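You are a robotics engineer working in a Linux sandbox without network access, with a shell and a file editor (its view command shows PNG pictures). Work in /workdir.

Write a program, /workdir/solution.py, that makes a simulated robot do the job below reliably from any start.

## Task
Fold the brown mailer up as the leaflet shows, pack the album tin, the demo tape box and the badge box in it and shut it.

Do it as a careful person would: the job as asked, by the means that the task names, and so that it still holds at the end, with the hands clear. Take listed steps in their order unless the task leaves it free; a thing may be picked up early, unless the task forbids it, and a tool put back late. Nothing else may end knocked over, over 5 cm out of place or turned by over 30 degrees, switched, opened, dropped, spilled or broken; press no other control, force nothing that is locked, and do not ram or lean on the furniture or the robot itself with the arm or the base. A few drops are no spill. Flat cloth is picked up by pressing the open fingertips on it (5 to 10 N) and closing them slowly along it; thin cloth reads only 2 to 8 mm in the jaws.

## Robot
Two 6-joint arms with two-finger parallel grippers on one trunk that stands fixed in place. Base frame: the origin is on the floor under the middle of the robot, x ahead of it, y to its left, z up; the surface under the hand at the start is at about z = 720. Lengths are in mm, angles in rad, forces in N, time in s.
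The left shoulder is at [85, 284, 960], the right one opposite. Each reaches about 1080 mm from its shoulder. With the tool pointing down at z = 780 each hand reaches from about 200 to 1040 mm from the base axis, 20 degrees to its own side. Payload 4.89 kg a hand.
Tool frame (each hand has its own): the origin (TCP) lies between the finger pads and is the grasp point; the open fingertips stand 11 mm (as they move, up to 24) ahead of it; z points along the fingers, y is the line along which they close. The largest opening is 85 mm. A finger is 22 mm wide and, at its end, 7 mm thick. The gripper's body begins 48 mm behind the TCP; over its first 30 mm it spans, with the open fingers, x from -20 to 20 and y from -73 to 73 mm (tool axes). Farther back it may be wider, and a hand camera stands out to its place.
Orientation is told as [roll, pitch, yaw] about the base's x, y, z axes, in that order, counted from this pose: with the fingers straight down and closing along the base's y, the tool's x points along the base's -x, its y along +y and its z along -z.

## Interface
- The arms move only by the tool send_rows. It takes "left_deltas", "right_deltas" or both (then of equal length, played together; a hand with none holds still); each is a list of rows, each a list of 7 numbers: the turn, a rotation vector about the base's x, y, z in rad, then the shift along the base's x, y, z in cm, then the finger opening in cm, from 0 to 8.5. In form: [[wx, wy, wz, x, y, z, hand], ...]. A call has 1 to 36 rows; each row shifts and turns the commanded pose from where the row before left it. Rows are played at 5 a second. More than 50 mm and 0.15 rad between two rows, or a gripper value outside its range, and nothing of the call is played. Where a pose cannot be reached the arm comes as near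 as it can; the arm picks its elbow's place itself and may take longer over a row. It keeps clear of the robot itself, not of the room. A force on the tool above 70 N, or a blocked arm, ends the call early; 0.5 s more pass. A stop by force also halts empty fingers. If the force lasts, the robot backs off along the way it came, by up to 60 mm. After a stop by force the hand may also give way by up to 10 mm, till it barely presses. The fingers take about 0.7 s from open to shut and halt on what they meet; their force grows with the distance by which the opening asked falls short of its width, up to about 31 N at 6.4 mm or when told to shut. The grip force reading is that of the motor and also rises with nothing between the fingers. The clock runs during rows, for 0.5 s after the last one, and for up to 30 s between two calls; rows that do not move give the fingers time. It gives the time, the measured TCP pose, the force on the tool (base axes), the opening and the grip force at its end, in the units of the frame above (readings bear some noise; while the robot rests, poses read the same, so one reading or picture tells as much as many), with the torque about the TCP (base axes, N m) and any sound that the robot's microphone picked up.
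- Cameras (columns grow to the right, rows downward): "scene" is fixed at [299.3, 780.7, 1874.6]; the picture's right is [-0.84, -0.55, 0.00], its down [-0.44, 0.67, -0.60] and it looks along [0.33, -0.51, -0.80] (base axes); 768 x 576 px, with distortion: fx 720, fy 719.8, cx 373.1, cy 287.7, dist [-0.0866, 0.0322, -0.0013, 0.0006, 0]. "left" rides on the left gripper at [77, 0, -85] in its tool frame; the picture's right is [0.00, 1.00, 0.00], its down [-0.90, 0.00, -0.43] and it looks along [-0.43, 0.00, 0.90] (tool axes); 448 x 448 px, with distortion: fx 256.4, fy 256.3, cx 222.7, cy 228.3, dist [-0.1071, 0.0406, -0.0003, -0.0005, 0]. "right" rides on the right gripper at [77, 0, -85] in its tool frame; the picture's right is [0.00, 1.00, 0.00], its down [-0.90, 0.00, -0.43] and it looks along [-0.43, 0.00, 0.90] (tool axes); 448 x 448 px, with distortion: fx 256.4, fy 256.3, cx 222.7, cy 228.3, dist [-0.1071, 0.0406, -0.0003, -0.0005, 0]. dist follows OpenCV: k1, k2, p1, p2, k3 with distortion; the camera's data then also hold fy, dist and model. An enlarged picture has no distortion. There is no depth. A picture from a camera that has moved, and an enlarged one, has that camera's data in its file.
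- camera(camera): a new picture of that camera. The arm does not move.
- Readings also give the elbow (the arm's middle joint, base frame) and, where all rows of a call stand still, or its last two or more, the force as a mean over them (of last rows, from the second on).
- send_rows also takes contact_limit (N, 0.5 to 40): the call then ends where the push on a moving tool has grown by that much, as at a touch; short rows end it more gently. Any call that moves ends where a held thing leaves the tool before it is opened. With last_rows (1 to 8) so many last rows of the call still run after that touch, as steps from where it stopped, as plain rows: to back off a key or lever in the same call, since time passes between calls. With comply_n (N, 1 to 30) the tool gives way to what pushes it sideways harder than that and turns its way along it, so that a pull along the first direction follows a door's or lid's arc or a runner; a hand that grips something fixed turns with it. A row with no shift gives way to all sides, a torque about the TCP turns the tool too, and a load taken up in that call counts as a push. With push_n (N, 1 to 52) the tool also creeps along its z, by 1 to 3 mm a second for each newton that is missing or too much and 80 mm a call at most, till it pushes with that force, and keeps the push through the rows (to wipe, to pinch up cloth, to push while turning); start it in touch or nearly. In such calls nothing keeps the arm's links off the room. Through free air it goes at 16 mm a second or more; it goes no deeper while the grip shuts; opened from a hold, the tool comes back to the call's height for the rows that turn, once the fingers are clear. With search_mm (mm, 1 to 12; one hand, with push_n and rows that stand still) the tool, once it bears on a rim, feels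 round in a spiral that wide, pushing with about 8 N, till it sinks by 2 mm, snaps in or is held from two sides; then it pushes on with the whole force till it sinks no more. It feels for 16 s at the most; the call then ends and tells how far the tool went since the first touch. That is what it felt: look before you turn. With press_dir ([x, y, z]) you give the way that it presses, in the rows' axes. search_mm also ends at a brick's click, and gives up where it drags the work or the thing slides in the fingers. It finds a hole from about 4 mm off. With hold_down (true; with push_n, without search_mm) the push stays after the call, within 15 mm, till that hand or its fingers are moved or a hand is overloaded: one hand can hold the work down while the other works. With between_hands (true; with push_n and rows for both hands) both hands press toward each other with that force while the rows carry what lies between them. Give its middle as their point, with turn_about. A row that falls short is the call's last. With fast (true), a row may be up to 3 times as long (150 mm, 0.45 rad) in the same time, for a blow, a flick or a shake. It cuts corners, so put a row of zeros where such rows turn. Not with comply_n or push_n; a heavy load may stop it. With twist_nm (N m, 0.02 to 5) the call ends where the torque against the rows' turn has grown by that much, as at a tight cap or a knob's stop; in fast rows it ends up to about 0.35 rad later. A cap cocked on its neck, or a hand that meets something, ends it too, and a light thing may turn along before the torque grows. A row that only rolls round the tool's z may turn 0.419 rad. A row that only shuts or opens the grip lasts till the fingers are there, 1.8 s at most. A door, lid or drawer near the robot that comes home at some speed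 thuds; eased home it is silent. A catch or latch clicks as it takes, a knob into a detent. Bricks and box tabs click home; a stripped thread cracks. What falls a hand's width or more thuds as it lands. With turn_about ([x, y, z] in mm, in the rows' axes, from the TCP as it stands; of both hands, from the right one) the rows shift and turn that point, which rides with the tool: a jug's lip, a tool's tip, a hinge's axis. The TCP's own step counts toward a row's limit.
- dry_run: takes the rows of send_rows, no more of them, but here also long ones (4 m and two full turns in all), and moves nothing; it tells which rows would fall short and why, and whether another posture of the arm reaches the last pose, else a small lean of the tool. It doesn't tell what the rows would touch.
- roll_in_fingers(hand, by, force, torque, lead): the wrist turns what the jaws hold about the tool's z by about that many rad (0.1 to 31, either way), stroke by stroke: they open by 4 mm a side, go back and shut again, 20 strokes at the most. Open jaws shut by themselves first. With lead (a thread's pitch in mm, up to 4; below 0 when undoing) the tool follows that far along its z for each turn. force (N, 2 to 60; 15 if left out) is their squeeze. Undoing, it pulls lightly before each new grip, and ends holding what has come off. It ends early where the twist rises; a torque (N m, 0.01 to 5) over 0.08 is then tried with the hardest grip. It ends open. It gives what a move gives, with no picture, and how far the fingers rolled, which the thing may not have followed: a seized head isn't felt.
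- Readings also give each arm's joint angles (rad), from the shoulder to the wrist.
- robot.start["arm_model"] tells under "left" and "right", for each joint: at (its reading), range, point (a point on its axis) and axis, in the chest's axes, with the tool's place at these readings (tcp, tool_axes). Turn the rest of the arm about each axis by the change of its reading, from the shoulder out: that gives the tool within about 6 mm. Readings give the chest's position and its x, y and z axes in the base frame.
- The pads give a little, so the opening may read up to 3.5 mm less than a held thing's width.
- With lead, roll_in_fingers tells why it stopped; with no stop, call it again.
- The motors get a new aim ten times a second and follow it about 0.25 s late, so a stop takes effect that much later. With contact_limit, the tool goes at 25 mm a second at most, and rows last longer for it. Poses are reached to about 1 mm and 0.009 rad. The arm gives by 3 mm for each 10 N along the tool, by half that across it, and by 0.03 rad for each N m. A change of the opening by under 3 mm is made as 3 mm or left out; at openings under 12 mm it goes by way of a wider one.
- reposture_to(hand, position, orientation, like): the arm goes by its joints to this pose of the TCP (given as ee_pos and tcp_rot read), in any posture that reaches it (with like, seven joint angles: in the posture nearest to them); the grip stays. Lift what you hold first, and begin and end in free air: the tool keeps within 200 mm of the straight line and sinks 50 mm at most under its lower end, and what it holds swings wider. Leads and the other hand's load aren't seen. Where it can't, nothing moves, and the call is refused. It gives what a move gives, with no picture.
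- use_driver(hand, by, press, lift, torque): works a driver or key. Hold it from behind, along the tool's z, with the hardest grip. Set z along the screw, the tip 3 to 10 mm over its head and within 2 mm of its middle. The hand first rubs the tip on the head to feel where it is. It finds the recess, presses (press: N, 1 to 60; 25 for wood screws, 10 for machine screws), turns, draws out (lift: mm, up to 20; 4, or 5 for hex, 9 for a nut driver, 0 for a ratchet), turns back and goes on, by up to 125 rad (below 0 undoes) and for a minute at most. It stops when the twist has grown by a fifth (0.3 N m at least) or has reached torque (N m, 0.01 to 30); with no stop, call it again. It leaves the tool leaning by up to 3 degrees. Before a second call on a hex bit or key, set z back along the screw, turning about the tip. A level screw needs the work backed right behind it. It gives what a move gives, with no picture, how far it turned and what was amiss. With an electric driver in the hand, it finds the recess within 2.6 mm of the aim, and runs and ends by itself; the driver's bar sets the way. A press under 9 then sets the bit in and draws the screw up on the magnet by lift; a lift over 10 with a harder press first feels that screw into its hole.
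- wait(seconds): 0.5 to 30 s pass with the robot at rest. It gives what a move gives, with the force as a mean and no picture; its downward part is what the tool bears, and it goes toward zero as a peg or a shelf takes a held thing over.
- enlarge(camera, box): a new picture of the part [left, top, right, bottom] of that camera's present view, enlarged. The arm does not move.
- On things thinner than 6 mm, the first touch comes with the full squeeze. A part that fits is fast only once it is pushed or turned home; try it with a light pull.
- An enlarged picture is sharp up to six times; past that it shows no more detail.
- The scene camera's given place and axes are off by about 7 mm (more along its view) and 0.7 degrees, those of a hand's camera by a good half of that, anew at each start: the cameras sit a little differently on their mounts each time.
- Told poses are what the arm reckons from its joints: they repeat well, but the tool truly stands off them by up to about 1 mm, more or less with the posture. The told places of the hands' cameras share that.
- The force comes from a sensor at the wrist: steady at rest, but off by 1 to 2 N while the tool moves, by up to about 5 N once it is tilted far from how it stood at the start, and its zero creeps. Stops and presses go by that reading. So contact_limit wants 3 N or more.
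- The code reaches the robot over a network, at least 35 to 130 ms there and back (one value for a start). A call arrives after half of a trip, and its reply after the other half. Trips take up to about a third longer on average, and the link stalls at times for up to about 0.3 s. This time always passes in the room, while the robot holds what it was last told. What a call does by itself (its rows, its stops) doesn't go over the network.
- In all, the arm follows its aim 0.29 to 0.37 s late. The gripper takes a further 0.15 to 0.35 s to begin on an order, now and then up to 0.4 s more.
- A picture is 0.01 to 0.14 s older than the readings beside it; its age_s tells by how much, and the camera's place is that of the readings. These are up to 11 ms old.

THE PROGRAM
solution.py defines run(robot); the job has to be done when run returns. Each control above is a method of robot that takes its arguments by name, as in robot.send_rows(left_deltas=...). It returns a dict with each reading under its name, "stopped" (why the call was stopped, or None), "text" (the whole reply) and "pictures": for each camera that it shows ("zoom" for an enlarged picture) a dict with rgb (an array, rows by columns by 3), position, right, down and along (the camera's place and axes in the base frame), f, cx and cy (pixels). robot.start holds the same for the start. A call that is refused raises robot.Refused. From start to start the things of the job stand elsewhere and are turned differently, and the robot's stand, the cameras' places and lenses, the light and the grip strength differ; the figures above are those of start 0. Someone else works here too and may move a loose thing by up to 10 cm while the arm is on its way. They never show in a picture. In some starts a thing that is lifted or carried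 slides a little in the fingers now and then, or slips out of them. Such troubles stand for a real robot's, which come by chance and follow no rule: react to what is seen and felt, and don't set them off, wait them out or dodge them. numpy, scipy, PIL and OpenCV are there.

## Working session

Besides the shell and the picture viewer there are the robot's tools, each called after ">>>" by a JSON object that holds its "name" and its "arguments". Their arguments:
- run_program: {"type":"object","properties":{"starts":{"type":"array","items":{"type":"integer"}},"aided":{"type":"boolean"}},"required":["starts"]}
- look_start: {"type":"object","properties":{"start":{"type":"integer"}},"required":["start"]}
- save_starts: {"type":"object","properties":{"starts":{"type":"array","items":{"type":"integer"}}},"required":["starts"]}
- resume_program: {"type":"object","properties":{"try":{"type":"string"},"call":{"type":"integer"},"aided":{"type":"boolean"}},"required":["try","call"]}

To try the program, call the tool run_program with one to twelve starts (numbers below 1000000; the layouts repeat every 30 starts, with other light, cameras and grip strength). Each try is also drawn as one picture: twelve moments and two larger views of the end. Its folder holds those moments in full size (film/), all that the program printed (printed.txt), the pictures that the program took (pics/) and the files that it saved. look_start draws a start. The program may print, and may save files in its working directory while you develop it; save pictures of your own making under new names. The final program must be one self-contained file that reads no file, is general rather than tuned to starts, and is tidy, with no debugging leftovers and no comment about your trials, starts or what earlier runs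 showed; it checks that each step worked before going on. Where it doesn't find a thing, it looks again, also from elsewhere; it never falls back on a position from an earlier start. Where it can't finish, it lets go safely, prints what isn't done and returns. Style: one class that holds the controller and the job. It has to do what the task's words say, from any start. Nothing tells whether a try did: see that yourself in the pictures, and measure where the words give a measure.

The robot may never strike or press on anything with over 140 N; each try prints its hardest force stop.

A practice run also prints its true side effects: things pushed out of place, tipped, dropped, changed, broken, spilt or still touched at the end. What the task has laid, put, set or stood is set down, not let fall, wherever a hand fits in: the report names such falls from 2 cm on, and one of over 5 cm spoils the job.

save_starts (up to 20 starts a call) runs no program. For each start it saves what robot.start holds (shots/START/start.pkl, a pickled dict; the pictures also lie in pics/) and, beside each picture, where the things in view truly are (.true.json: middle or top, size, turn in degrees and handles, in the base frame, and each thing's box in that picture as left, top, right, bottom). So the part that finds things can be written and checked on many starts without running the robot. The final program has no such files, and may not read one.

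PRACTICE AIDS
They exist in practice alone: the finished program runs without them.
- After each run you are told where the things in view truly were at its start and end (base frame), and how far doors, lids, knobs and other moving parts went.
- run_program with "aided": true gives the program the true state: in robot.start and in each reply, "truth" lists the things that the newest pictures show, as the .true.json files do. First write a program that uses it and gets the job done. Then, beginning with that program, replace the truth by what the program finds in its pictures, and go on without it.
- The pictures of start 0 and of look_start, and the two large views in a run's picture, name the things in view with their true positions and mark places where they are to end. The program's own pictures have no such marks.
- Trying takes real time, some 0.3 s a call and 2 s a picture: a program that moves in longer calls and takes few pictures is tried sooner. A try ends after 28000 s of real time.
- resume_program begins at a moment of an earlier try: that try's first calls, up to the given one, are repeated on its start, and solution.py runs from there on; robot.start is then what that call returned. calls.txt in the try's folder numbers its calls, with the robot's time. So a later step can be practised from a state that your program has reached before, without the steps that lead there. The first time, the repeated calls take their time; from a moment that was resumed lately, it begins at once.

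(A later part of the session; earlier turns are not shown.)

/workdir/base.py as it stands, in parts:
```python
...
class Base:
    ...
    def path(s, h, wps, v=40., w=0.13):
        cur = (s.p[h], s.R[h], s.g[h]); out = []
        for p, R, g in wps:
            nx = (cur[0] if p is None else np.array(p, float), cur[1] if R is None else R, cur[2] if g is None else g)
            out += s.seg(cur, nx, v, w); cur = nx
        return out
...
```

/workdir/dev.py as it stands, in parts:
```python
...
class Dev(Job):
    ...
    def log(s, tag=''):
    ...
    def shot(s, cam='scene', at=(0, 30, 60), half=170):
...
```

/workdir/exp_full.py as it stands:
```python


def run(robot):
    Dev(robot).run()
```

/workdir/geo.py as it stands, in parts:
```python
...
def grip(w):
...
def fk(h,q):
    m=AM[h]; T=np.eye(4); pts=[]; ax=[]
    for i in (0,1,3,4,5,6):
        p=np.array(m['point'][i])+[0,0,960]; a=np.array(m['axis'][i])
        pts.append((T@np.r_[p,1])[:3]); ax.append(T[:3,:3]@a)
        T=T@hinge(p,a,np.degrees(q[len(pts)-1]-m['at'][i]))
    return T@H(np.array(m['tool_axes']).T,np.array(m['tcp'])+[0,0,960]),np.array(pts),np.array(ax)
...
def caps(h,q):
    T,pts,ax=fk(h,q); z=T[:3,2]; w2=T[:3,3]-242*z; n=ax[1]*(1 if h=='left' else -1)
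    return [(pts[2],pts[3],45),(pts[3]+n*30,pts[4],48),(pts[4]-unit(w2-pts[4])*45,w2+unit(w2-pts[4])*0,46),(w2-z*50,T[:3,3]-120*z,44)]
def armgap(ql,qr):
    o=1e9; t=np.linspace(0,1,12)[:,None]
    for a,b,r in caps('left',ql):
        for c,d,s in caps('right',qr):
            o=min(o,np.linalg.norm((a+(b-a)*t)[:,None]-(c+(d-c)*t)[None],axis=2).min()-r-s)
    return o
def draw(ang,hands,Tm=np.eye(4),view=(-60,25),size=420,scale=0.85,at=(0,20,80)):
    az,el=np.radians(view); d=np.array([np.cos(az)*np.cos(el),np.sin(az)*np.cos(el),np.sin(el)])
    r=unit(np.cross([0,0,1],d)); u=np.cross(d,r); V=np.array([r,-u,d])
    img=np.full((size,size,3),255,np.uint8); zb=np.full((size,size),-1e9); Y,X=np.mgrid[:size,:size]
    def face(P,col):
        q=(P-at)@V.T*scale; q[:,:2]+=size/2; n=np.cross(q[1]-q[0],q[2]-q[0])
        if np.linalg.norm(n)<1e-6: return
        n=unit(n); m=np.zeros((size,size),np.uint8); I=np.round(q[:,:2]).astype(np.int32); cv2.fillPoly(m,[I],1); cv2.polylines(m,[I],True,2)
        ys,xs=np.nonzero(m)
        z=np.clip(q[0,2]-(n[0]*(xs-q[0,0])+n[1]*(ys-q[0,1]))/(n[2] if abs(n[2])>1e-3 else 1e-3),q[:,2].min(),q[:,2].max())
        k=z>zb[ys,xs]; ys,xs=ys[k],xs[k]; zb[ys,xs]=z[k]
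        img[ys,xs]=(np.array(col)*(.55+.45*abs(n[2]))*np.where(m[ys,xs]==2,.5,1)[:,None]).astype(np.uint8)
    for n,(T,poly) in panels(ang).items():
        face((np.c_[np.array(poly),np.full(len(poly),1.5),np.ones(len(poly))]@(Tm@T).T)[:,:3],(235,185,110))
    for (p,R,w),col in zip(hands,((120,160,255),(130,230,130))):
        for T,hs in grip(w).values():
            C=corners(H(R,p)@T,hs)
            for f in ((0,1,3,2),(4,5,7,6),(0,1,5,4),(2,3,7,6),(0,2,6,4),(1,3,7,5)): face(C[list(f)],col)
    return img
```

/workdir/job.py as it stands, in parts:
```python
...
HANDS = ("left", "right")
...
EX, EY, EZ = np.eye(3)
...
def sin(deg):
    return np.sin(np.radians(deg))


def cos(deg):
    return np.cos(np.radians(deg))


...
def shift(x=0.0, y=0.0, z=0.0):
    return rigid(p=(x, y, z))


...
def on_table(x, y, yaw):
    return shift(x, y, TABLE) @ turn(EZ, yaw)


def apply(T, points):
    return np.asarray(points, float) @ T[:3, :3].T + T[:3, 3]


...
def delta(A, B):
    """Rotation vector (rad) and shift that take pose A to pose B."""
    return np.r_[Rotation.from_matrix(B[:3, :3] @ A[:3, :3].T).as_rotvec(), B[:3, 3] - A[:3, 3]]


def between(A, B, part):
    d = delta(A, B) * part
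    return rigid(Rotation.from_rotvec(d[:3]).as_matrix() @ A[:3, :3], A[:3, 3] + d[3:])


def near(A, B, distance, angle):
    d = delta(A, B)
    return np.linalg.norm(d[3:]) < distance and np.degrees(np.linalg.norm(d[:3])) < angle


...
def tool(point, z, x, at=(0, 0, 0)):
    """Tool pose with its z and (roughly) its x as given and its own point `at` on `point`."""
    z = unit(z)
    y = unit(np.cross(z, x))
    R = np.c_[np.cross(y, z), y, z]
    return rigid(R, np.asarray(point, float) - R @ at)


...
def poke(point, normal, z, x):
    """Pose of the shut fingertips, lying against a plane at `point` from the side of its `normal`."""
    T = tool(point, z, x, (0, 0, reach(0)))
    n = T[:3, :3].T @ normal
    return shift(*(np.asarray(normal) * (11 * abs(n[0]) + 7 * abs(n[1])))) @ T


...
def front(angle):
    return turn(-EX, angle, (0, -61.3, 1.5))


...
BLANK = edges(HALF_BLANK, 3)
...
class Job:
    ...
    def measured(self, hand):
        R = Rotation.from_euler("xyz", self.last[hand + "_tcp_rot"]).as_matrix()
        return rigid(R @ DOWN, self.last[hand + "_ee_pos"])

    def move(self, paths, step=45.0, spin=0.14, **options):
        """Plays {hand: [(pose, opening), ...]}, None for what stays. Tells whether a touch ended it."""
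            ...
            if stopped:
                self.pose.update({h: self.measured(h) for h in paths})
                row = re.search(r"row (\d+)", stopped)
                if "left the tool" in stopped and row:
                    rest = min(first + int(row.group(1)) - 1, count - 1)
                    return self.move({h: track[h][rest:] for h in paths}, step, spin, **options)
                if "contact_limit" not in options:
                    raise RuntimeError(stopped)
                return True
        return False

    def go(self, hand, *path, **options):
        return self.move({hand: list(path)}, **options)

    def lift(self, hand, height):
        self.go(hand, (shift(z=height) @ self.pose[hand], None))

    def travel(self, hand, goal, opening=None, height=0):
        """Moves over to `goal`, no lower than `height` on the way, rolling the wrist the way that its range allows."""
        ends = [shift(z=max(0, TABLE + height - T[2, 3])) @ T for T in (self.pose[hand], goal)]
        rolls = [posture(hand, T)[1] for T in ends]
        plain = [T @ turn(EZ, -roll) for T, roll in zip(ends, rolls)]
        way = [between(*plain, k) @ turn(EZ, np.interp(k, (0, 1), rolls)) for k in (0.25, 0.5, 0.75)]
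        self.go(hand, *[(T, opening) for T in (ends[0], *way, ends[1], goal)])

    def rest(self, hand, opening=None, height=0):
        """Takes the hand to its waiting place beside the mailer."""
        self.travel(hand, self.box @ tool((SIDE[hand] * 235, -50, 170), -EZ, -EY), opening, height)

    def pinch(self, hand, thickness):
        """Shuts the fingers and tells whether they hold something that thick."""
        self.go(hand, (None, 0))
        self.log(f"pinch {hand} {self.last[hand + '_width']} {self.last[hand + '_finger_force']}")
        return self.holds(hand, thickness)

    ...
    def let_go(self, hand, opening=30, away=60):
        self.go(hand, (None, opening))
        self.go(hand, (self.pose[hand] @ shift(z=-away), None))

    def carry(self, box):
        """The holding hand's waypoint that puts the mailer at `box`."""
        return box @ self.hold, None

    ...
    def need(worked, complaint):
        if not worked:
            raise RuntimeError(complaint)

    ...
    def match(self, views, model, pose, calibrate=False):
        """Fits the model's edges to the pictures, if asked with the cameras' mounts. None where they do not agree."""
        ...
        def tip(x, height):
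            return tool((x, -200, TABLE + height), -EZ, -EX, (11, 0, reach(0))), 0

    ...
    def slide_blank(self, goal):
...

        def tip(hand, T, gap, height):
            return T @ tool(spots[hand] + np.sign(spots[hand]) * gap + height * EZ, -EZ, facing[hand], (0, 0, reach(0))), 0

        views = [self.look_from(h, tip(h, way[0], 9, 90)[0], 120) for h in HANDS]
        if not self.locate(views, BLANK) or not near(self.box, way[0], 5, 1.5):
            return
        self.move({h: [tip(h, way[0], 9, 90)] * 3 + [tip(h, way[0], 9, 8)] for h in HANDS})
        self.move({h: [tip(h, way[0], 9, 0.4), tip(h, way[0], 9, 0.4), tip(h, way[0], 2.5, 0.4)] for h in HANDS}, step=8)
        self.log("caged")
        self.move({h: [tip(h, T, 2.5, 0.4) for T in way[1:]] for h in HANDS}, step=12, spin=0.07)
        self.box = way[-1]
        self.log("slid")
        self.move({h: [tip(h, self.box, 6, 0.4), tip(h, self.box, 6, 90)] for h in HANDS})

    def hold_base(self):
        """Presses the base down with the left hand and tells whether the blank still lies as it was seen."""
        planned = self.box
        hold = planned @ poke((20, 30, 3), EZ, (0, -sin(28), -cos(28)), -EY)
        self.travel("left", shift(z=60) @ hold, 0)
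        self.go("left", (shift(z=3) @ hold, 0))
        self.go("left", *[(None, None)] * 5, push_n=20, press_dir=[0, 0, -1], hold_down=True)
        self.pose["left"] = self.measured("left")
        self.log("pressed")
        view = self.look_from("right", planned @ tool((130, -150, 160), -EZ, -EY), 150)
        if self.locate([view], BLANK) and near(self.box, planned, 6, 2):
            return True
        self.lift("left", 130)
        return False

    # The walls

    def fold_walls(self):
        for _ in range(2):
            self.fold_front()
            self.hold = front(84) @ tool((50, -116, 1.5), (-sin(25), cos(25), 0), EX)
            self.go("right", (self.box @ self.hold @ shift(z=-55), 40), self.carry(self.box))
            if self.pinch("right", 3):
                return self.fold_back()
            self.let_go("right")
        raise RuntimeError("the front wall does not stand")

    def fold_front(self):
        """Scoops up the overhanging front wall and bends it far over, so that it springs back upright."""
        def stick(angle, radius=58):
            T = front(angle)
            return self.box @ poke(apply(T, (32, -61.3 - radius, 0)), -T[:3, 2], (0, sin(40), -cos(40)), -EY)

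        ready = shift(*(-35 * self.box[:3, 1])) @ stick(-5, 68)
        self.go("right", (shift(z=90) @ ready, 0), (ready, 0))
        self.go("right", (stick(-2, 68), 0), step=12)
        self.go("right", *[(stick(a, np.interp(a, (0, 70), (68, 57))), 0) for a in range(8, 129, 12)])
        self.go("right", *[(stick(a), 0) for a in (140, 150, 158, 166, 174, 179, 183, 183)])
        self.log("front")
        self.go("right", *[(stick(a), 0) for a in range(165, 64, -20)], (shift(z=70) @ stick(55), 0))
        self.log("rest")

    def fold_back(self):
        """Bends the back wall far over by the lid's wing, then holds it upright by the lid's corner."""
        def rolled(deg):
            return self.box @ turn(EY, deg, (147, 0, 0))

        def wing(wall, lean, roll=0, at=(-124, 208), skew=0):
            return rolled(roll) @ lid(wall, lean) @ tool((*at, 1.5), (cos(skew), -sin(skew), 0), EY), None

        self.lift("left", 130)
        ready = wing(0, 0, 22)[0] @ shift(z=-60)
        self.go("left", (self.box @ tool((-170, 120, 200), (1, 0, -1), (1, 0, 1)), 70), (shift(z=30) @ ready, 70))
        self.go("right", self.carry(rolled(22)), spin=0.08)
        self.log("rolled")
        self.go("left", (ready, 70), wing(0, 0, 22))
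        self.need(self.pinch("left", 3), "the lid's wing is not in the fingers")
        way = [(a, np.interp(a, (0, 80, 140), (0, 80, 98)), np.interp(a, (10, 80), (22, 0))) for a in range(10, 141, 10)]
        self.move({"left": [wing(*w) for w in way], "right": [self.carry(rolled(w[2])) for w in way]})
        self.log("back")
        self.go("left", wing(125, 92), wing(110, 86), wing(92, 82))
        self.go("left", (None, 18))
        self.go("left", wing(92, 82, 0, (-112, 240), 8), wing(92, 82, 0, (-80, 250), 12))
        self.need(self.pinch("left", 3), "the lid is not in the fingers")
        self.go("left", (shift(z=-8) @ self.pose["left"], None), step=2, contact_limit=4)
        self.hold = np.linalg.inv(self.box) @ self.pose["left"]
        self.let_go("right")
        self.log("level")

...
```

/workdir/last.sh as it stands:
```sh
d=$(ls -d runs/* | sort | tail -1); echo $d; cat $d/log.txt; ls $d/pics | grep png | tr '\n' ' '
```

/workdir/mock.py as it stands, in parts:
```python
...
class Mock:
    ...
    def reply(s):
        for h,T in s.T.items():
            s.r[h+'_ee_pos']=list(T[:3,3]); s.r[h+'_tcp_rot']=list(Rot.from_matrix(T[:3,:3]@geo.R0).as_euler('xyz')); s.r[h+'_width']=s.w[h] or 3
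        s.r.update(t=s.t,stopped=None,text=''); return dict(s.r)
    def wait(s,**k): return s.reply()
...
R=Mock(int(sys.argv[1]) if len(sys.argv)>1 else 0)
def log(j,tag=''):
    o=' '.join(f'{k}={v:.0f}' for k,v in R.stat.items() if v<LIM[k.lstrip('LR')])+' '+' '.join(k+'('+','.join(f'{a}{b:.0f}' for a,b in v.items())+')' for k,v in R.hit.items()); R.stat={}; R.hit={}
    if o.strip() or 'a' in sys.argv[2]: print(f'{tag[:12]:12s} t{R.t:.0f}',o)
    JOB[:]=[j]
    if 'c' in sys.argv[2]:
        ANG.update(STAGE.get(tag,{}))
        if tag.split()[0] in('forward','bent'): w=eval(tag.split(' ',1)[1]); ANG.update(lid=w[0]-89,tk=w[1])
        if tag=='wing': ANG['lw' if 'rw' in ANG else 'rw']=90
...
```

>>> {"name": "resume_program", "arguments": {"try": "037_start4", "call": 82, "aided": true}}

```text
start 4: the program ran to its end; ended at 181 s after 3 calls; force stops 1, the hardest at 70 N; side effects: band box is still touched; band box front is still touched; picture: runs/038_start4/film.png
truly, at the start (base frame, mm): brown mailer middle [765.0, 160.0, 721.0], turned -5.0 degrees; album tin middle [691.0, -99.0, 728.0], turned 98.0 degrees; brown mailer inside top [766.0, 164.0, 723.0], turned -5.0 degrees; demo tape box middle [591.0, -99.0, 728.0], turned 79.0 degrees; badge box middle [718.0, -232.0, 728.0], turned -16.0 degrees; brown mailer left lid wing middle [675.0, 364.0, 721.0], turned to 0.0 degrees (shut 90.0, open 0.0); brown mailer left back ear middle [658.0, 267.0, 721.0], turned to 0.0 degrees (shut 90.0, open 0.0); red-dot key middle [678.0, -305.0, 730.0], turned -87.0 degrees; black-dot key middle [673.0, -370.0, 730.0], turned -92.0 degrees; brown mailer lid middle [784.0, 354.0, 721.0], turned to -0.0 degrees (shut 90.0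, open 0.0); brown mailer back wall middle [775.0, 258.0, 721.0], turned to -0.0 degrees (shut 90.0, open 0.0); purple-dot key middle [848.0, -305.0, 730.0], turned -88.0 degrees; brown mailer tuck flap middle [793.0, 446.0, 721.0], turned to -0.0 degrees (shut 90.0, open 0.0); yellow-dot key middle [848.0, -370.0, 730.0], turned -93.0 degrees; sharp key middle [643.0, -450.0, 736.0], turned -87.0 degrees; brown mailer left outer wall middle [636.0, 172.0, 721.0], turned to -0.0 degrees (shut 90.0, open 0.0)
truly, at the end (base frame, mm): brown mailer middle [644.0, 255.0, 721.0], turned -87.0 degrees; album tin middle [691.0, -99.0, 728.0], turned 98.0 degrees; brown mailer inside top [648.0, 255.0, 723.0], turned -87.0 degrees; badge box middle [718.0, -232.0, 728.0], turned -16.0 degrees; brown mailer front wall middle [610.0, 253.0, 746.0], turned to 137.1 degrees (shut 90.0, open 0.0); brown mailer back wall middle [743.0, 260.0, 722.0], turned to 0.0 degrees (shut 90.0, open 0.0); brown mailer right front ear middle [612.0, 136.0, 748.0], turned to -6.3 degrees (shut 90.0, open 0.0); brown mailer right back ear middle [747.0, 142.0, 722.0], turned to 0.3 degrees (shut 90.0, open 0.0); brown mailer right outer wall middle [651.0, 125.0, 722.0], turned to 0.2 degrees (shut 90.0, open 0.0); brown mailer left front ear middle [601.0, 371.0, 748.0], turned to -6.3 degrees (shut 90.0, open 0.0); brown mailer left back ear middle [736.0, 377.0, 722.0], turned to 0.1 degrees (shut 90.0, open 0.0); brown mailer right wall top middle [652.0, 85.0, 722.0], turned to 0.0 degrees (shut 90.0, open 0.0); brown mailer left outer wall middle [638.0, 385.0, 722.0], turned to 0.2 degrees (shut 90.0, open 0.0); brown mailer lid middle [839.0, 264.0, 722.0], turned to -0.0 degrees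 (shut 90.0, open 0.0); brown mailer right lid wing middle [844.0, 155.0, 722.0], turned to 0.0 degrees (shut 90.0, open 0.0); brown mailer right inner wall middle [654.0, 46.0, 722.0], turned to -0.0 degrees (shut 90.0, open 0.0)
truly, parts that move: brown mailer left lid wing turns from 90 (shut) to 0 (open) degrees: 0 at the start, 0 to 0 on the way, 0 at the end; brown mailer left back ear turns from 90 (shut) to 0 (open) degrees: 0 at the start, -0.2 to 0.1 on the way, 0.1 at the end; brown mailer lid turns from 90 (shut) to 0 (open) degrees: -0 at the start, -0 to 0.1 on the way, -0 at the end; brown mailer back wall turns from 90 (shut) to 0 (open) degrees: -0 at the start, -0 to -0 on the way, 0 at the end; brown mailer tuck flap turns from 90 (shut) to 0 (open) degrees: -0 at the start, -0 to -0 on the way, 0 at the end; brown mailer left outer wall turns from 90 (shut) to 0 (open) degrees: -0 at the start, -0 to 0.4 on the way, 0.2 at the end; brown mailer left wall top turns from 90 (shut) to 0 (open) degrees: 0 at the start, -0.5 to 0 on the way, -0.1 at the end; brown mailer left inner wall turns from 90 (shut) to 0 (open) degrees: 0 at the start, -0.6 to 0 on the way, -0.2 at the end
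t: 179.8
left_ee_pos: [680.5, 237.2, 748.7]
left_tcp_rot: [0.004, 0.487, 0.042]
left_wrist_force: [-2.3, 0.6, 19.1]
left_still pressing with: 20
left_moment: [-0.09, 0.17, 0.05]
left_width: 0.0
left_finger_force: 11.4
left_joint angles: [0.061, 0.89, 0.0, 1.274, 1.677, 1.525, 0.091]
left_elbow: [389.0, 393.0, 1228.1]
right_ee_pos: [591.5, 221.1, 787.6]
right_tcp_rot: [-0.002, -0.701, 0.049]
right_wrist_force: [-2.3, 0.1, 0.1]
right_moment: [-0.04, 0.07, -0.05]
right_width: 0.0
right_finger_force: 11.4
right_joint angles: [0.853, 0.991, 0.0, 1.346, 2.864, 2.054, 0.67]
right_elbow: [289.1, -147.9, 1192.9]
right joints allow a turn about the tool's z of: [2.269, -3.665]
chest position: [-0.2, -0.2, 959.8]
chest axes: [[1.0, 0.0, 0.0005], [0.0, 1.0, 0.0002], [-0.0005, -0.0002, 1.0]]
t: 181.1
left_ee_pos: [681.6, 237.6, 749.2]
left_tcp_rot: [0.004, 0.488, 0.042]
left_wrist_force: [-1.2, -0.9, 2.2]
left_moment: [-0.03, -0.01, 0.01]
left_width: 0.0
left_finger_force: 11.4
left_joint angles: [0.059, 0.89, 0.0, 1.269, 1.674, 1.525, 0.091]
left_elbow: [388.9, 392.9, 1227.0]
right_ee_pos: [606.5, 221.9, 777.2]
right_tcp_rot: [0.0, -0.705, 0.047]
right_wrist_force: [-1.0, -0.5, 2.4]
right_moment: [0.08, 0.05, 0.0]
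right_width: 0.0
right_finger_force: 10.9
right_joint angles: [0.84, 1.025, 0.0, 1.307, 2.871, 2.049, 0.656]
right_elbow: [298.2, -145.1, 1180.8]
right joints allow a turn about the tool's z of: [2.269, -3.665]
chest position: [0.2, -0.2, 959.8]
chest axes: [[1.0, 0.0, 0.0002], [0.0, 1.0, 0.0001], [-0.0002, -0.0001, 1.0]]
stops so far: 1, the hardest at 70 N
stopped in row 4 (left hand): the force on the tool passed its limit at 70 N (the readings are from after the stop); the commanded pose is now the measured one
```

```bash
cd /workdir; cat > /tmp/mkx.sh <<'E'
cat job.py dev.py exp.py > solution.py
echo "STATE = '$(grep "^$2 " runs/$1/states.txt | tail -1 | cut -d' ' -f2)'" >> solution.py
E
cat > mk.sh <<'E'
cat job.py dev.py exp.py > solution.py
if [ -n "$1" ]; then echo "STATE = '$(grep "^$2 " runs/$1*/states.txt | tail -1 | cut -d' ' -f2)'" >> solution.py; else echo "STATE = ''" >> solution.py; fi
E
cat > exp.py <<E

def run(robot):
    j = Dev(robot); j.box = np.array($(cat /tmp/box.txt))
    def stick(angle, radius=58):
        T = front(angle)
        return j.box @ poke(apply(T, (32, -61.3 - radius, 0)), -T[:3, 2], (0, sin(40), -cos(40)), -EY)
    j.pose['right'] = stick(128, 57); j.grip['right'] = 0
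    j.log('start')
    try:
        for a in (134, 140, 144, 148, 152, 156, 160, 166, 174, 179, 183):
            j.go("right", (stick(a), 0)); j.log(f"{a} {j.last['left_ee_pos']} {j.last['left_moment']}")
    except RuntimeError as e: j.log('end')
    j.shot(half=120)
E
sh mk.sh 037_start4 76
```

```text
(no output)
```

>>> {"name": "resume_program", "arguments": {"try": "037_start4", "call": 82, "aided": true}}

```text
start 4: the program ran to its end; ended at 190 s after 13 calls; force stops 0; side effects: band box is still touched; band box front is still touched; picture: runs/039_start4/film.png
truly, at the start (base frame, mm): brown mailer middle [765.0, 160.0, 721.0], turned -5.0 degrees; album tin middle [691.0, -99.0, 728.0], turned 98.0 degrees; brown mailer inside top [766.0, 164.0, 723.0], turned -5.0 degrees; demo tape box middle [591.0, -99.0, 728.0], turned 79.0 degrees; badge box middle [718.0, -232.0, 728.0], turned -16.0 degrees; brown mailer left lid wing middle [675.0, 364.0, 721.0], turned to 0.0 degrees (shut 90.0, open 0.0); brown mailer left back ear middle [658.0, 267.0, 721.0], turned to 0.0 degrees (shut 90.0, open 0.0); red-dot key middle [678.0, -305.0, 730.0], turned -87.0 degrees; black-dot key middle [673.0, -370.0, 730.0], turned -92.0 degrees; brown mailer lid middle [784.0, 354.0, 721.0], turned to -0.0 degrees (shut 90.0, open 0.0); brown mailer back wall middle [775.0, 258.0, 721.0], turned to -0.0 degrees (shut 90.0, open 0.0); purple-dot key middle [848.0, -305.0, 730.0], turned -88.0 degrees; brown mailer tuck flap middle [793.0, 446.0, 721.0], turned to -0.0 degrees (shut 90.0, open 0.0); yellow-dot key middle [848.0, -370.0, 730.0], turned -93.0 degrees; sharp key middle [643.0, -450.0, 736.0], turned -87.0 degrees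; brown mailer left outer wall middle [636.0, 172.0, 721.0], turned to -0.0 degrees (shut 90.0, open 0.0)
truly, at the end (base frame, mm): brown mailer middle [639.0, 255.0, 721.0], turned -88.0 degrees; album tin middle [691.0, -99.0, 728.0], turned 98.0 degrees; brown mailer inside top [643.0, 255.0, 723.0], turned -88.0 degrees; badge box middle [718.0, -232.0, 728.0], turned -16.0 degrees; brown mailer front wall middle [612.0, 254.0, 733.0], turned to 161.8 degrees (shut 90.0, open 0.0); brown mailer right front ear middle [607.0, 158.0, 758.0], turned to -78.8 degrees (shut 90.0, open 0.0); brown mailer back wall middle [737.0, 259.0, 721.0], turned to 0.0 degrees (shut 90.0, open 0.0); brown mailer right outer wall middle [645.0, 125.0, 722.0], turned to 0.0 degrees (shut 90.0, open 0.0); brown mailer right back ear middle [741.0, 141.0, 722.0], turned to 0.0 degrees (shut 90.0, open 0.0); brown mailer left front ear middle [599.0, 348.0, 758.0], turned to -78.8 degrees (shut 90.0, open 0.0); brown mailer right wall top middle [646.0, 85.0, 722.0], turned to 0.0 degrees (shut 90.0, open 0.0); brown mailer left back ear middle [731.0, 376.0, 722.0], turned to 0.0 degrees (shut 90.0, open 0.0); brown mailer left outer wall middle [634.0, 385.0, 722.0], turned to 0.1 degrees (shut 90.0, open 0.0); brown mailer lid middle [834.0, 263.0, 722.0], turned to -0.0 degrees (shut 90.0, open 0.0); brown mailer right lid wing middle [838.0, 153.0, 722.0], turned to 0.0 degrees (shut 90.0, open 0.0); brown mailer right inner wall middle [648.0, 46.0, 722.0], turned to -0.0 degrees (shut 90.0, open 0.0)
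truly, parts that move: brown mailer left lid wing turns from 90 (shut) to 0 (open) degrees: 0 at the start, 0 to 0 on the way, 0 at the end; brown mailer left back ear turns from 90 (shut) to 0 (open) degrees: 0 at the start, 0 to 0 on the way, 0 at the end; brown mailer lid turns from 90 (shut) to 0 (open) degrees: -0 at the start, -0 to -0 on the way, -0 at the end; brown mailer back wall turns from 90 (shut) to 0 (open) degrees: -0 at the start, -0 to -0 on the way, 0 at the end; brown mailer tuck flap turns from 90 (shut) to 0 (open) degrees: -0 at the start, -0 to -0 on the way, -0 at the end; brown mailer left outer wall turns from 90 (shut) to 0 (open) degrees: -0 at the start, -0 to 0.4 on the way, 0.1 at the end; brown mailer front wall turns from 90 (shut) to 0 (open) degrees: 124.9 at the start, 124.9 to 161.8 on the way, 161.8 at the end; brown mailer right front ear turns from 90 (shut) to 0 (open) degrees: 0 at the start, -78.8 to 0 on the way, -78.8 at the end
```

```bash
cd /workdir; sh last.sh | sed -E 's/ (album|demo |badge)\[[^ ]*//g' | cut -c1-200
```

```text
runs/039_start4
#76 start t180 LF[-1,-2,19] M[0,4,1],-88,0 F=125
#77 134 [680.6, 237.2, 748.7] [-0.06, 0.12, 0.03] t181 LF[-1,-2,19] M[0,4,1],-88,0 F=132
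#78 140 [680.6, 237.2, 748.7] [-0.03, 0.12, 0.0] t182 LF[-0,-2,19] RF[1,-4,3] Rerr2 M[0,4,1],-88,0 F=137 rfe=-3 lfe=-3
#79 144 [680.6, 237.2, 748.7] [-0.04, 0.12, 0.01] t182 LF[-0,-2,19] RF[0,-5,3] Rerr2 M[0,4,1],-88,0 F=139 rfe=-7 lfe=-7
#80 148 [680.6, 237.2, 748.6] [-0.07, 0.14, 0.05] t183 LF[-1,-3,21] RF[1,-6,6] Rerr3 M[0,4,1],-88,0 F=141 rfe=-11 lfe=-11
#81 152 [680.6, 237.2, 748.6] [-0.07, 0.17, 0.03] t184 LF[-1,-2,20] RF[1,-7,9] Rerr5 M[0,4,1],-88,0 F=143 rfe=-16 lfe=-16
#82 156 [680.7, 237.2, 748.6] [-0.04, 0.1, 0.02] t185 LF[-1,-2,21] RF[4,-9,12] Rerr6 M[0,4,1],-88,0 F=145 rfe=-22 lfe=-22
#83 160 [680.7, 237.2, 748.6] [-0.03, 0.1, 0.02] t186 LF[-1,-2,20] RF[5,-11,13] Rerr7 M[0,4,1],-88,0 F=148 rfe=-29 lfe=-29
#84 166 [680.7, 237.2, 748.6] [-0.05, 0.13, 0.04] t187 LF[-1,-2,21] RF[4,-11,15] Rerr9 M[0,4,1],-88,0 F=152 rfe=-45 lfe=-45
#85 174 [680.8, 237.3, 748.6] [-0.04, 0.14, 0.02] t188 LF[-1,-1,20] RF[5,-10,17] Rerr9 M[0,4,1],-88,0 F=161 rfe=-75 lfe=-75
#86 179 [680.8, 237.3, 748.6] [-0.01, 0.11, 0.01] t189 LF[-1,-1,20] RF[5,-11,24] Rerr13 M[0,4,1],-88,0 rfe=-78 lfe=-78
#87 183 [680.8, 237.3, 748.7] [-0.03, 0.14, 0.03] t190 LF[-1,-1,20] RF[8,-12,28] Rerr16 M[0,4,1],-88,0 F=162 rfe=-79 lfe=-79
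121_scene.png 122_zoom.png 
```

```bash
cd /workdir; cat > /tmp/gap.py <<'E'
import sys; sys.path.insert(0,'/workdir')
import pickle, numpy as np, job as m, geo
from job import *
def solve(h,path,q):
    out=[]
    for A,B in zip(path,path[1:]):
        n=int(np.ceil(max(np.linalg.norm(delta(A,B)[:3])/.14,np.linalg.norm(delta(A,B)[3:])/45)))
        for k in range(1,n+1):
            P=between(A,B,k/n); q,e=geo.ik(h,P[:3,3],P[:3,:3],q); out.append(q)
    return out
def pairs(ql,qr):
    t=np.linspace(0,1,12)[:,None]; o=[]
    for i,(a,b,r) in enumerate([(geo.fk('left',ql)[1][1],geo.fk('left',ql)[1][2],55)]+geo.caps('left',ql)):
        for j,(c,d,s) in enumerate(geo.caps('right',qr)):
            o.append((round(np.linalg.norm((a+(b-a)*t)[:,None]-(c+(d-c)*t)[None],axis=2).min()-r-s),i,j))
    return sorted(o)[:2]
for name,box in (('s2',on_table(670,234,-90)),('s5',on_table(639,297,-88)),('s4',on_table(637,256,-88))):
    hold=box @ poke((20, 30, 3), EZ, (0, -sin(28), -cos(28)), -EY)
    ql=solve('left',[geo.fk('left',geo.q0('left'))[0],hold],geo.q0('left'))[-1]
    look=box @ tool((130, -150, 160), -EZ, -EY)
    qr=solve('right',[geo.fk('right',geo.q0('right'))[0],look],geo.q0('right'))[-1]
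    T=front(-5); ready=shift(*(-35*box[:3,1]))@box@poke(apply(T,(32,-61.3-68,0)),-T[:3,2],(0,sin(40),-cos(40)),-EY)
    print(name,pairs(ql,qr),[pairs(ql,q)[0] for q in solve('right',[look,shift(z=90)@ready,ready],qr)])
    print(geo.fk('left',ql)[1].round().tolist()); print(geo.fk('right',qr)[1].round().tolist())
E
python3 /tmp/gap.py
```

```text
s2 [(125, 3, 3), (142, 3, 2)] [(138, 3, 3), (138, 0, 3), (108, 0, 3), (80, 0, 3), (56, 0, 3), (74, 0, 3), (97, 0, 3)]
[[60.0, 420.0, 960.0], [47.0, 283.0, 960.0], [408.0, 380.0, 1201.0], [749.0, 349.0, 1010.0], [737.0, 222.0, 1010.0], [778.0, 214.0, 875.0]]
[[60.0, -420.0, 960.0], [-24.0, -311.0, 960.0], [246.0, -268.0, 1310.0], [518.0, -58.0, 1122.0], [441.0, 43.0, 1122.0], [520.0, 104.0, 1022.0]]
s5 [(121, 3, 3), (138, 3, 2)] [(135, 3, 3), (109, 0, 3), (76, 0, 3), (46, 0, 3), (20, 0, 3), (40, 0, 3), (66, 0, 3)]
[[60.0, 420.0, 960.0], [59.0, 282.0, 960.0], [385.0, 411.0, 1234.0], [707.0, 410.0, 1010.0], [706.0, 283.0, 1010.0], [748.0, 281.0, 875.0]]
[[60.0, -420.0, 960.0], [-33.0, -319.0, 960.0], [247.0, -238.0, 1295.0], [506.0, 1.0, 1122.0], [420.0, 94.0, 1122.0], [494.0, 162.0, 1022.0]]
s4 [(125, 3, 3), (142, 3, 2)] [(138, 3, 3), (132, 0, 3), (101, 0, 3), (72, 0, 3), (46, 0, 3), (62, 0, 3), (85, 0, 3)]
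[[60.0, 420.0, 960.0], [52.0, 282.0, 960.0], [388.0, 393.0, 1229.0], [712.0, 373.0, 1010.0], [704.0, 247.0, 1010.0], [746.0, 240.0, 875.0]]
[[60.0, -420.0, 960.0], [-29.0, -315.0, 960.0], [236.0, -262.0, 1313.0], [497.0, -41.0, 1122.0], [415.0, 56.0, 1122.0], [492.0, 121.0, 1022.0]]
```

```bash
cd /workdir; cat runs/037_start5/calls.txt | sed -n 60,68p; cat > exp.py <<'E'

def run(robot):
    j = Dev(robot); j.pose = {h: j.measured(h) for h in HANDS}
    for k in ('left_joint angles', 'right_joint angles', 'left_elbow', 'right_elbow', 'left_ee_pos', 'right_ee_pos', 'right_tcp_rot'): print(k, robot.start[k], file=j.f)
    def stick(angle, radius=58):
        T = front(angle)
        return j.box @ poke(apply(T, (32, -61.3 - radius, 0)), -T[:3, 2], (0, sin(40), -cos(40)), -EY)
    ready = shift(*(-35 * j.box[:3, 1])) @ stick(-5, 68)
    def dry(name, *path):
        rows = []; A = j.pose['right']
        for B in path:
            n = int(np.ceil(max(np.linalg.norm(delta(A, B)[:3]) / .14, np.linalg.norm(delta(A, B)[3:]) / 45)))
            d = delta(A, B) / n; rows += [[*d[:3], *(d[3:] / 10), 0]] * n; A = B
        print(name, len(rows), robot.dry_run(right_deltas=[[float(v) for v in r] for r in rows])['text'][:700], file=j.f, flush=True)
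    dry('old', shift(z=90) @ ready, ready)
    dry('low', shift(z=30) @ ready, ready)
    dry('side', shift(*(180 * j.box[:3, 0] + 60 * EZ)) @ ready, shift(*(180 * j.box[:3, 0])) @ ready, ready)
    j.go('right', (shift(z=90) @ ready, 0)); j.log('blocked')
    for k in ('left_joint angles', 'right_joint angles', 'right_elbow', 'right_ee_pos', 'right_tcp_rot'): print(k, j.last[k], file=j.f, flush=True)
    j.shot(half=500)
E
sh mk.sh 037_start5 62
```

```text
60 130.8 s send_rows
61 131.9 s send_rows
62 133.7 s send_rows
63 137.2 s send_rows
64 138.3 s wait
65 138.3 s camera
66 140.7 s send_rows
67 142.7 s send_rows
68 145.6 s send_rows
```

>>> {"name": "resume_program", "arguments": {"try": "037_start5", "call": 65}}

```text
start 5: the program ran to its end; ended at 141 s after 6 calls; force stops 0; side effects: band box is still touched; picture: runs/040_start5/film.png
truly, at the start (base frame, mm): brown mailer middle [655.0, 257.0, 721.0], turned -76.0 degrees; album tin middle [661.0, -116.0, 728.0], turned -106.0 degrees; brown mailer inside top [659.0, 258.0, 723.0], turned -76.0 degrees; demo tape box middle [912.0, -58.0, 728.0], turned 14.0 degrees; badge box middle [881.0, 108.0, 728.0], turned 65.0 degrees; red-dot key middle [678.0, -205.0, 730.0], turned -87.0 degrees; brown mailer left inner wall middle [603.0, 460.0, 721.0], turned to 0.0 degrees (shut 90.0, open 0.0); brown mailer left wall top middle [612.0, 422.0, 721.0], turned to 0.0 degrees (shut 90.0, open 0.0); black-dot key middle [673.0, -270.0, 730.0], turned -92.0 degrees; brown mailer left outer wall middle [622.0, 383.0, 721.0], turned to 0.0 degrees (shut 90.0, open 0.0); brown mailer right inner wall middle [707.0, 55.0, 721.0], turned to 0.0 degrees (shut 90.0, open 0.0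); brown mailer left back ear middle [719.0, 395.0, 721.0], turned to 0.0 degrees (shut 90.0, open 0.0); brown mailer right front ear middle [591.0, 119.0, 721.0], turned to -0.0 degrees (shut 90.0, open 0.0); brown mailer right wall top middle [697.0, 93.0, 721.0], turned to 0.0 degrees (shut 90.0, open 0.0); brown mailer left front ear middle [532.0, 347.0, 721.0], turned to -0.0 degrees (shut 90.0, open 0.0); brown mailer right outer wall middle [687.0, 131.0, 721.0], turned to 0.0 degrees (shut 90.0, open 0.0)
truly, at the end (base frame, mm): brown mailer middle [639.0, 297.0, 721.0], turned -88.0 degrees; album tin middle [661.0, -116.0, 728.0], turned -106.0 degrees; brown mailer inside top [643.0, 297.0, 723.0], turned -88.0 degrees; demo tape box middle [912.0, -58.0, 728.0], turned 14.0 degrees; badge box middle [881.0, 108.0, 728.0], turned 65.0 degrees; brown mailer back wall middle [737.0, 300.0, 721.0], turned to 0.0 degrees (shut 90.0, open 0.0); brown mailer right back ear middle [740.0, 183.0, 722.0], turned to 0.0 degrees (shut 90.0, open 0.0); brown mailer right outer wall middle [644.0, 167.0, 721.0], turned to 0.0 degrees (shut 90.0, open 0.0); brown mailer front wall middle [541.0, 293.0, 722.0], turned to 0.1 degrees (shut 90.0, open 0.0); brown mailer left back ear middle [732.0, 418.0, 722.0], turned to 0.0 degrees (shut 90.0, open 0.0); brown mailer right front ear middle [547.0, 176.0, 722.0], turned to 0.0 degrees (shut 90.0, open 0.0); brown mailer lid middle [833.0, 304.0, 722.0], turned to -0.0 degrees (shut 90.0, open 0.0); brown mailer right wall top middle [645.0, 127.0, 722.0], turned to -0.0 degrees (shut 90.0, open 0.0); brown mailer left outer wall middle [634.0, 427.0, 722.0], turned to 0.0 degrees (shut 90.0, open 0.0); brown mailer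 right lid wing middle [837.0, 194.0, 722.0], turned to 0.0 degrees (shut 90.0, open 0.0); brown mailer right inner wall middle [647.0, 88.0, 722.0], turned to -0.0 degrees (shut 90.0, open 0.0)
truly, parts that move: brown mailer left inner wall turns from 90 (shut) to 0 (open) degrees: 0 at the start, 0 to 0 on the way, -0 at the end; brown mailer left wall top turns from 90 (shut) to 0 (open) degrees: 0 at the start, 0 to 0 on the way, 0 at the end; brown mailer left outer wall turns from 90 (shut) to 0 (open) degrees: 0 at the start, 0 to 0 on the way, 0 at the end; brown mailer right inner wall turns from 90 (shut) to 0 (open) degrees: 0 at the start, 0 to 0 on the way, -0 at the end; brown mailer left back ear turns from 90 (shut) to 0 (open) degrees: 0 at the start, 0 to 0 on the way, 0 at the end; brown mailer right front ear turns from 90 (shut) to 0 (open) degrees: -0 at the start, -0 to -0 on the way, 0 at the end; brown mailer right wall top turns from 90 (shut) to 0 (open) degrees: 0 at the start, 0 to 0 on the way, -0 at the end; brown mailer left front ear turns from 90 (shut) to 0 (open) degrees: -0 at the start, -0 to -0 on the way, 0 at the end
```

```bash
cd /workdir; sh last.sh | cut -c1-700
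```

```text
runs/040_start5
left_joint angles [0.007, 0.878, 0.0, 1.299, 1.681, 1.553, 0.031]
right_joint angles [0.747, 0.66, 0.0, 1.365, 2.026, 1.573, 0.724]
left_elbow [386.8, 411.0, 1231.9]
right_elbow [246.0, -238.2, 1296.1]
left_ee_pos [681.4, 277.4, 748.7]
right_ee_pos [491.9, 162.4, 881.7]
right_tcp_rot [0.0, -0.004, 0.022]
old 7 right hand would fall short: row 2, 3, 4, 5 (row 2: the arm would meet the other arm; short by 17.0 mm and 0.087 rad; another posture of the arm reaches the last pose)
low 6 every row is in reach
side 11 every row is in reach
   | right hand out of reach, approached as far as the arm can: row 2 (row 2: the arm would meet the other arm; short by 17.0 mm and 0.087 rad)
#63 blocked t140 LF[-2,-5,19] Rerr89 Rw51.1
left_joint angles [0.007, 0.878, 0.0, 1.297, 1.681, 1.553, 0.031]
right_joint angles [0.824, 0.681, 0.0, 1.429, 2.243, 1.7, 0.791]
right_elbow [237.0, -219.0, 1290.1]
right_ee_pos [483.8, 188.9, 864.3]
right_tcp_rot [0.005, -0.185, 0.023]
085_right.png 090_scene.png 091_zoom.png 
```

```bash
cd /workdir; python3 - <<'E'
import re
s=open('geo.py').read()
s=s.replace("return [(pts[2],pts[3],45),","up=pts[1]-pts[0]\n    return [(pts[1],pts[2]+up,58),(pts[2]+up*1.1,pts[2],62),(pts[2],pts[3],45),")
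open('geo.py','w').write(s)
s=open('/tmp/gap.py').read()
s=s.replace("[(geo.fk('left',ql)[1][1],geo.fk('left',ql)[1][2],55)]+","").replace("    print(geo.fk","    print('low',[pairs(ql,q)[0] for q in solve('right',[look,shift(z=30)@ready,ready],qr)])\n    #")
open('/tmp/gap.py','w').write(s)
E
python3 /tmp/gap.py
```

```text
s2 [(74, 1, 5), (85, 1, 4)] [(34, 1, 5), (8, 1, 5), (8, 1, 5), (0, 0, 5), (-3, 0, 5), (29, 0, 5), (65, 0, 5)]
low [(38, 1, 5), (23, 1, 5), (30, 0, 5), (33, 0, 5), (41, 0, 5), (65, 0, 5)]
s5 [(53, 1, 5), (66, 0, 5)] [(21, 1, 5), (12, 1, 5), (-3, 0, 5), (-16, 0, 5), (-19, 0, 5), (13, 0, 5), (46, 0, 5)]
low [(29, 1, 5), (28, 0, 5), (19, 0, 5), (18, 0, 5), (25, 0, 5), (46, 0, 5)]
s4 [(69, 1, 5), (82, 0, 5)] [(36, 1, 5), (22, 1, 5), (15, 0, 5), (2, 0, 5), (-5, 0, 5), (25, 0, 5), (58, 0, 5)]
low [(43, 1, 5), (41, 1, 5), (35, 0, 5), (33, 0, 5), (36, 0, 5), (58, 0, 5)]
```

```bash
cd /workdir; cp exp_full.py exp.py; python3 - <<'E'
s=open('job.py').read()
def rep(a,b,c=1):
    global s
    assert s.count(a)>=1,a
    s=s.replace(a,b)
rep('''                return True
        return False

    def go(''','''                return True
        for h in paths:
            self.need(near(self.measured(h), self.pose[h], 35, 20), f"the {h} arm does not get where it should")
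        return False

    def go(''')
rep('''        self.move({h: [tip(h, way[0], 9, 0.4), tip(h, way[0], 9, 0.4), tip(h, way[0], 2.5, 0.4)] for h in HANDS}, step=8)
        self.log("caged")
        self.move({h: [tip(h, T, 2.5, 0.4) for T in way[1:]] for h in HANDS}, step=12, spin=0.07)
        self.box = way[-1]
        self.log("slid")
        self.move({h: [tip(h, self.box, 6, 0.4), tip(h, self.box, 6, 90)] for h in HANDS})
''','''        self.move({h: [tip(h, way[0], 9, -1.2)] * 3 + [tip(h, way[0], 3, -1.2)] for h in HANDS}, step=5)
        self.log("caged")
        self.move({h: [tip(h, T, 3, -1.2) for T in way[1:]] for h in HANDS}, step=8, spin=0.05)
        self.box = way[-1]
        self.log("slid")
        self.move({h: [tip(h, self.box, 7, 0), tip(h, self.box, 7, 8), tip(h, self.box, 7, 90)] for h in HANDS})
''')
a=s.index('    def hold_base(self):'); b=s.index('    def fold_back(self):')
s=s[:a]+'''    def hold_base(self):
        """Presses the base down with the left hand and tells whether the blank still lies as it was seen."""
        self.rest("right", 85, 120)
        self.press_base()
        pose = self.match([self.look("right")], BLANK, self.box)
        if pose is not None and near(self.box, pose, 7, 2.5):
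            return True
        self.lift("left", 130)
        return False

    def press_base(self):
        hold = self.box @ poke((20, 30, 3), EZ, (0, -sin(28), -cos(28)), -EY)
        self.travel("left", shift(z=60) @ hold, 0)
        self.go("left", (shift(z=3) @ hold, 0))
        self.go("left", *[(None, None)] * 5, push_n=20, press_dir=[0, 0, -1], hold_down=True)
        self.pose["left"] = self.measured("left")
        self.log("pressed")

    # The walls

    def fold_walls(self):
        for _ in range(3):
            self.fold_front()
            if self.last["left_wrist_force"][2] < 10:
                self.lift("left", 60)
                self.press_base()
                continue
            self.hold = front(84) @ tool((50, -116, 1.5), (-sin(25), cos(25), 0), EX)
            self.go("right", (self.box @ self.hold @ shift(z=-55), 40), self.carry(self.box))
            if self.pinch("right", 3):
                return self.fold_back()
            self.let_go("right")
        raise RuntimeError("the front wall does not stand")

    def fold_front(self):
        """Scoops up the overhanging front wall and bends it far over, so that it springs back upright."""
        def stick(angle, radius=58, off=(0, 0, 0)):
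            T = front(angle)
            return self.box @ shift(*off) @ poke(apply(T, (32, -61.3 - radius, 0)), -T[:3, 2], (0, sin(40), -cos(40)), -EY), 0

        self.go("right", stick(-5, 68, (160, -35, 50)), stick(-5, 68, (100, -35, 0)), stick(-5, 68, (0, -35, 0)))
        self.go("right", stick(-2, 68), step=12)
        self.go("right", *[stick(a, np.interp(a, (0, 70), (68, 57))) for a in range(8, 129, 12)])
        self.go("right", *[stick(a) for a in range(132, 184, 3)], contact_limit=26)
        self.log("front")
        self.go("right", *[stick(a) for a in range(165, 64, -20)], stick(55, 58, (0, -10, 30)))
        self.log("rest")

'''+s[b:]
open('job.py','w').write(s)
s=open('mock.py').read()
rep("R.stat={}; R.hit={}","R.stat={}; R.hit={}")
rep("s.r.update(t=s.t,","s.r['left_wrist_force']=[0,0,20]; s.r.update(t=s.t,")
open('mock.py','w').write(s)
E
sh mk.sh; for n in 0 2 4 5; do echo == $n; python3 mock.py $n x; done
```

```text
== 0
front        t83 grip=15 
The mailer is folded, packed and shut.
box [630. 255.] t 419
== 2
front        t85 Rz=-16 grip=15 
The mailer is folded, packed and shut.
box [677. 221.] t 418
== 4
front        t109 grip=15 
The mailer is folded, packed and shut.
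box [630. 255.] t 430
== 5
front        t84 grip=15 
rest         t86 arm=10 
pinch right  t90 arm=17 
The mailer is folded, packed and shut.
box [630. 264.] t 440
```

```bash
cd /workdir; python3 - <<'E'
s=open('geo.py').read()
a=s.index('def armgap'); b=s.index('def draw')
s=s[:a]+'''def armgap(ql,qr):
    o=1e9; t=np.linspace(0,1,12)[:,None]
    for i,(a,b,r) in enumerate(caps('left',ql)):
        for j,(c,d,s) in enumerate(caps('right',qr)):
            o=min(o,np.linalg.norm((a+(b-a)*t)[:,None]-(c+(d-c)*t)[None],axis=2).min()-r-s+15*(i==0 or j==0))
    return o
'''+s[b:]
open('geo.py','w').write(s)
E
sed -i 's/stick(55, 58, (0, -10, 30)))/stick(55, 58, (25, 0, 50)))/' job.py; sh mk.sh; for n in 5 1 3 6 7 8 9 10 11 12 13 14 15 16 17 18 19; do echo == $n $(python3 mock.py $n x | grep -v "The mailer" | sed 's/grip=15//; s/front *t[0-9]* *$//' | tr -s ' ' | tr '\n' '|') ; done
```

```text
== 5 |box [630. 264.] t 440|
== 1 |box [630. 255.] t 402|
== 3 |box [630. 255.] t 401|
== 6 front t83 Rz=-16 |box [677. 221.] t 418|
== 7 |box [630. 255.] t 429|
== 8 front t83 Rz=-16 |box [677. 221.] t 402|
== 9 |box [630. 255.] t 401|
== 10 |box [580. 255.] t 403|
== 11 front t83 Rz=-16 |box [677. 221.] t 420|
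== 12 |box [630. 255.] t 421|
== 13 front t83 Rz=-16 |box [677. 221.] t 418|
== 14 front t84 Rz=-16 |box [677. 221.] t 424|
== 15 front t83 Rz=-16 |box [677. 221.] t 427|
== 16 |box [630. 255.] t 432|
== 17 front t83 Rz=-16 |box [677. 221.] t 421|
== 18 front t83 Rz=-16 |box [677. 221.] t 429|
== 19 front t83 Rz=-16 |box [677. 221.] t 429|
```

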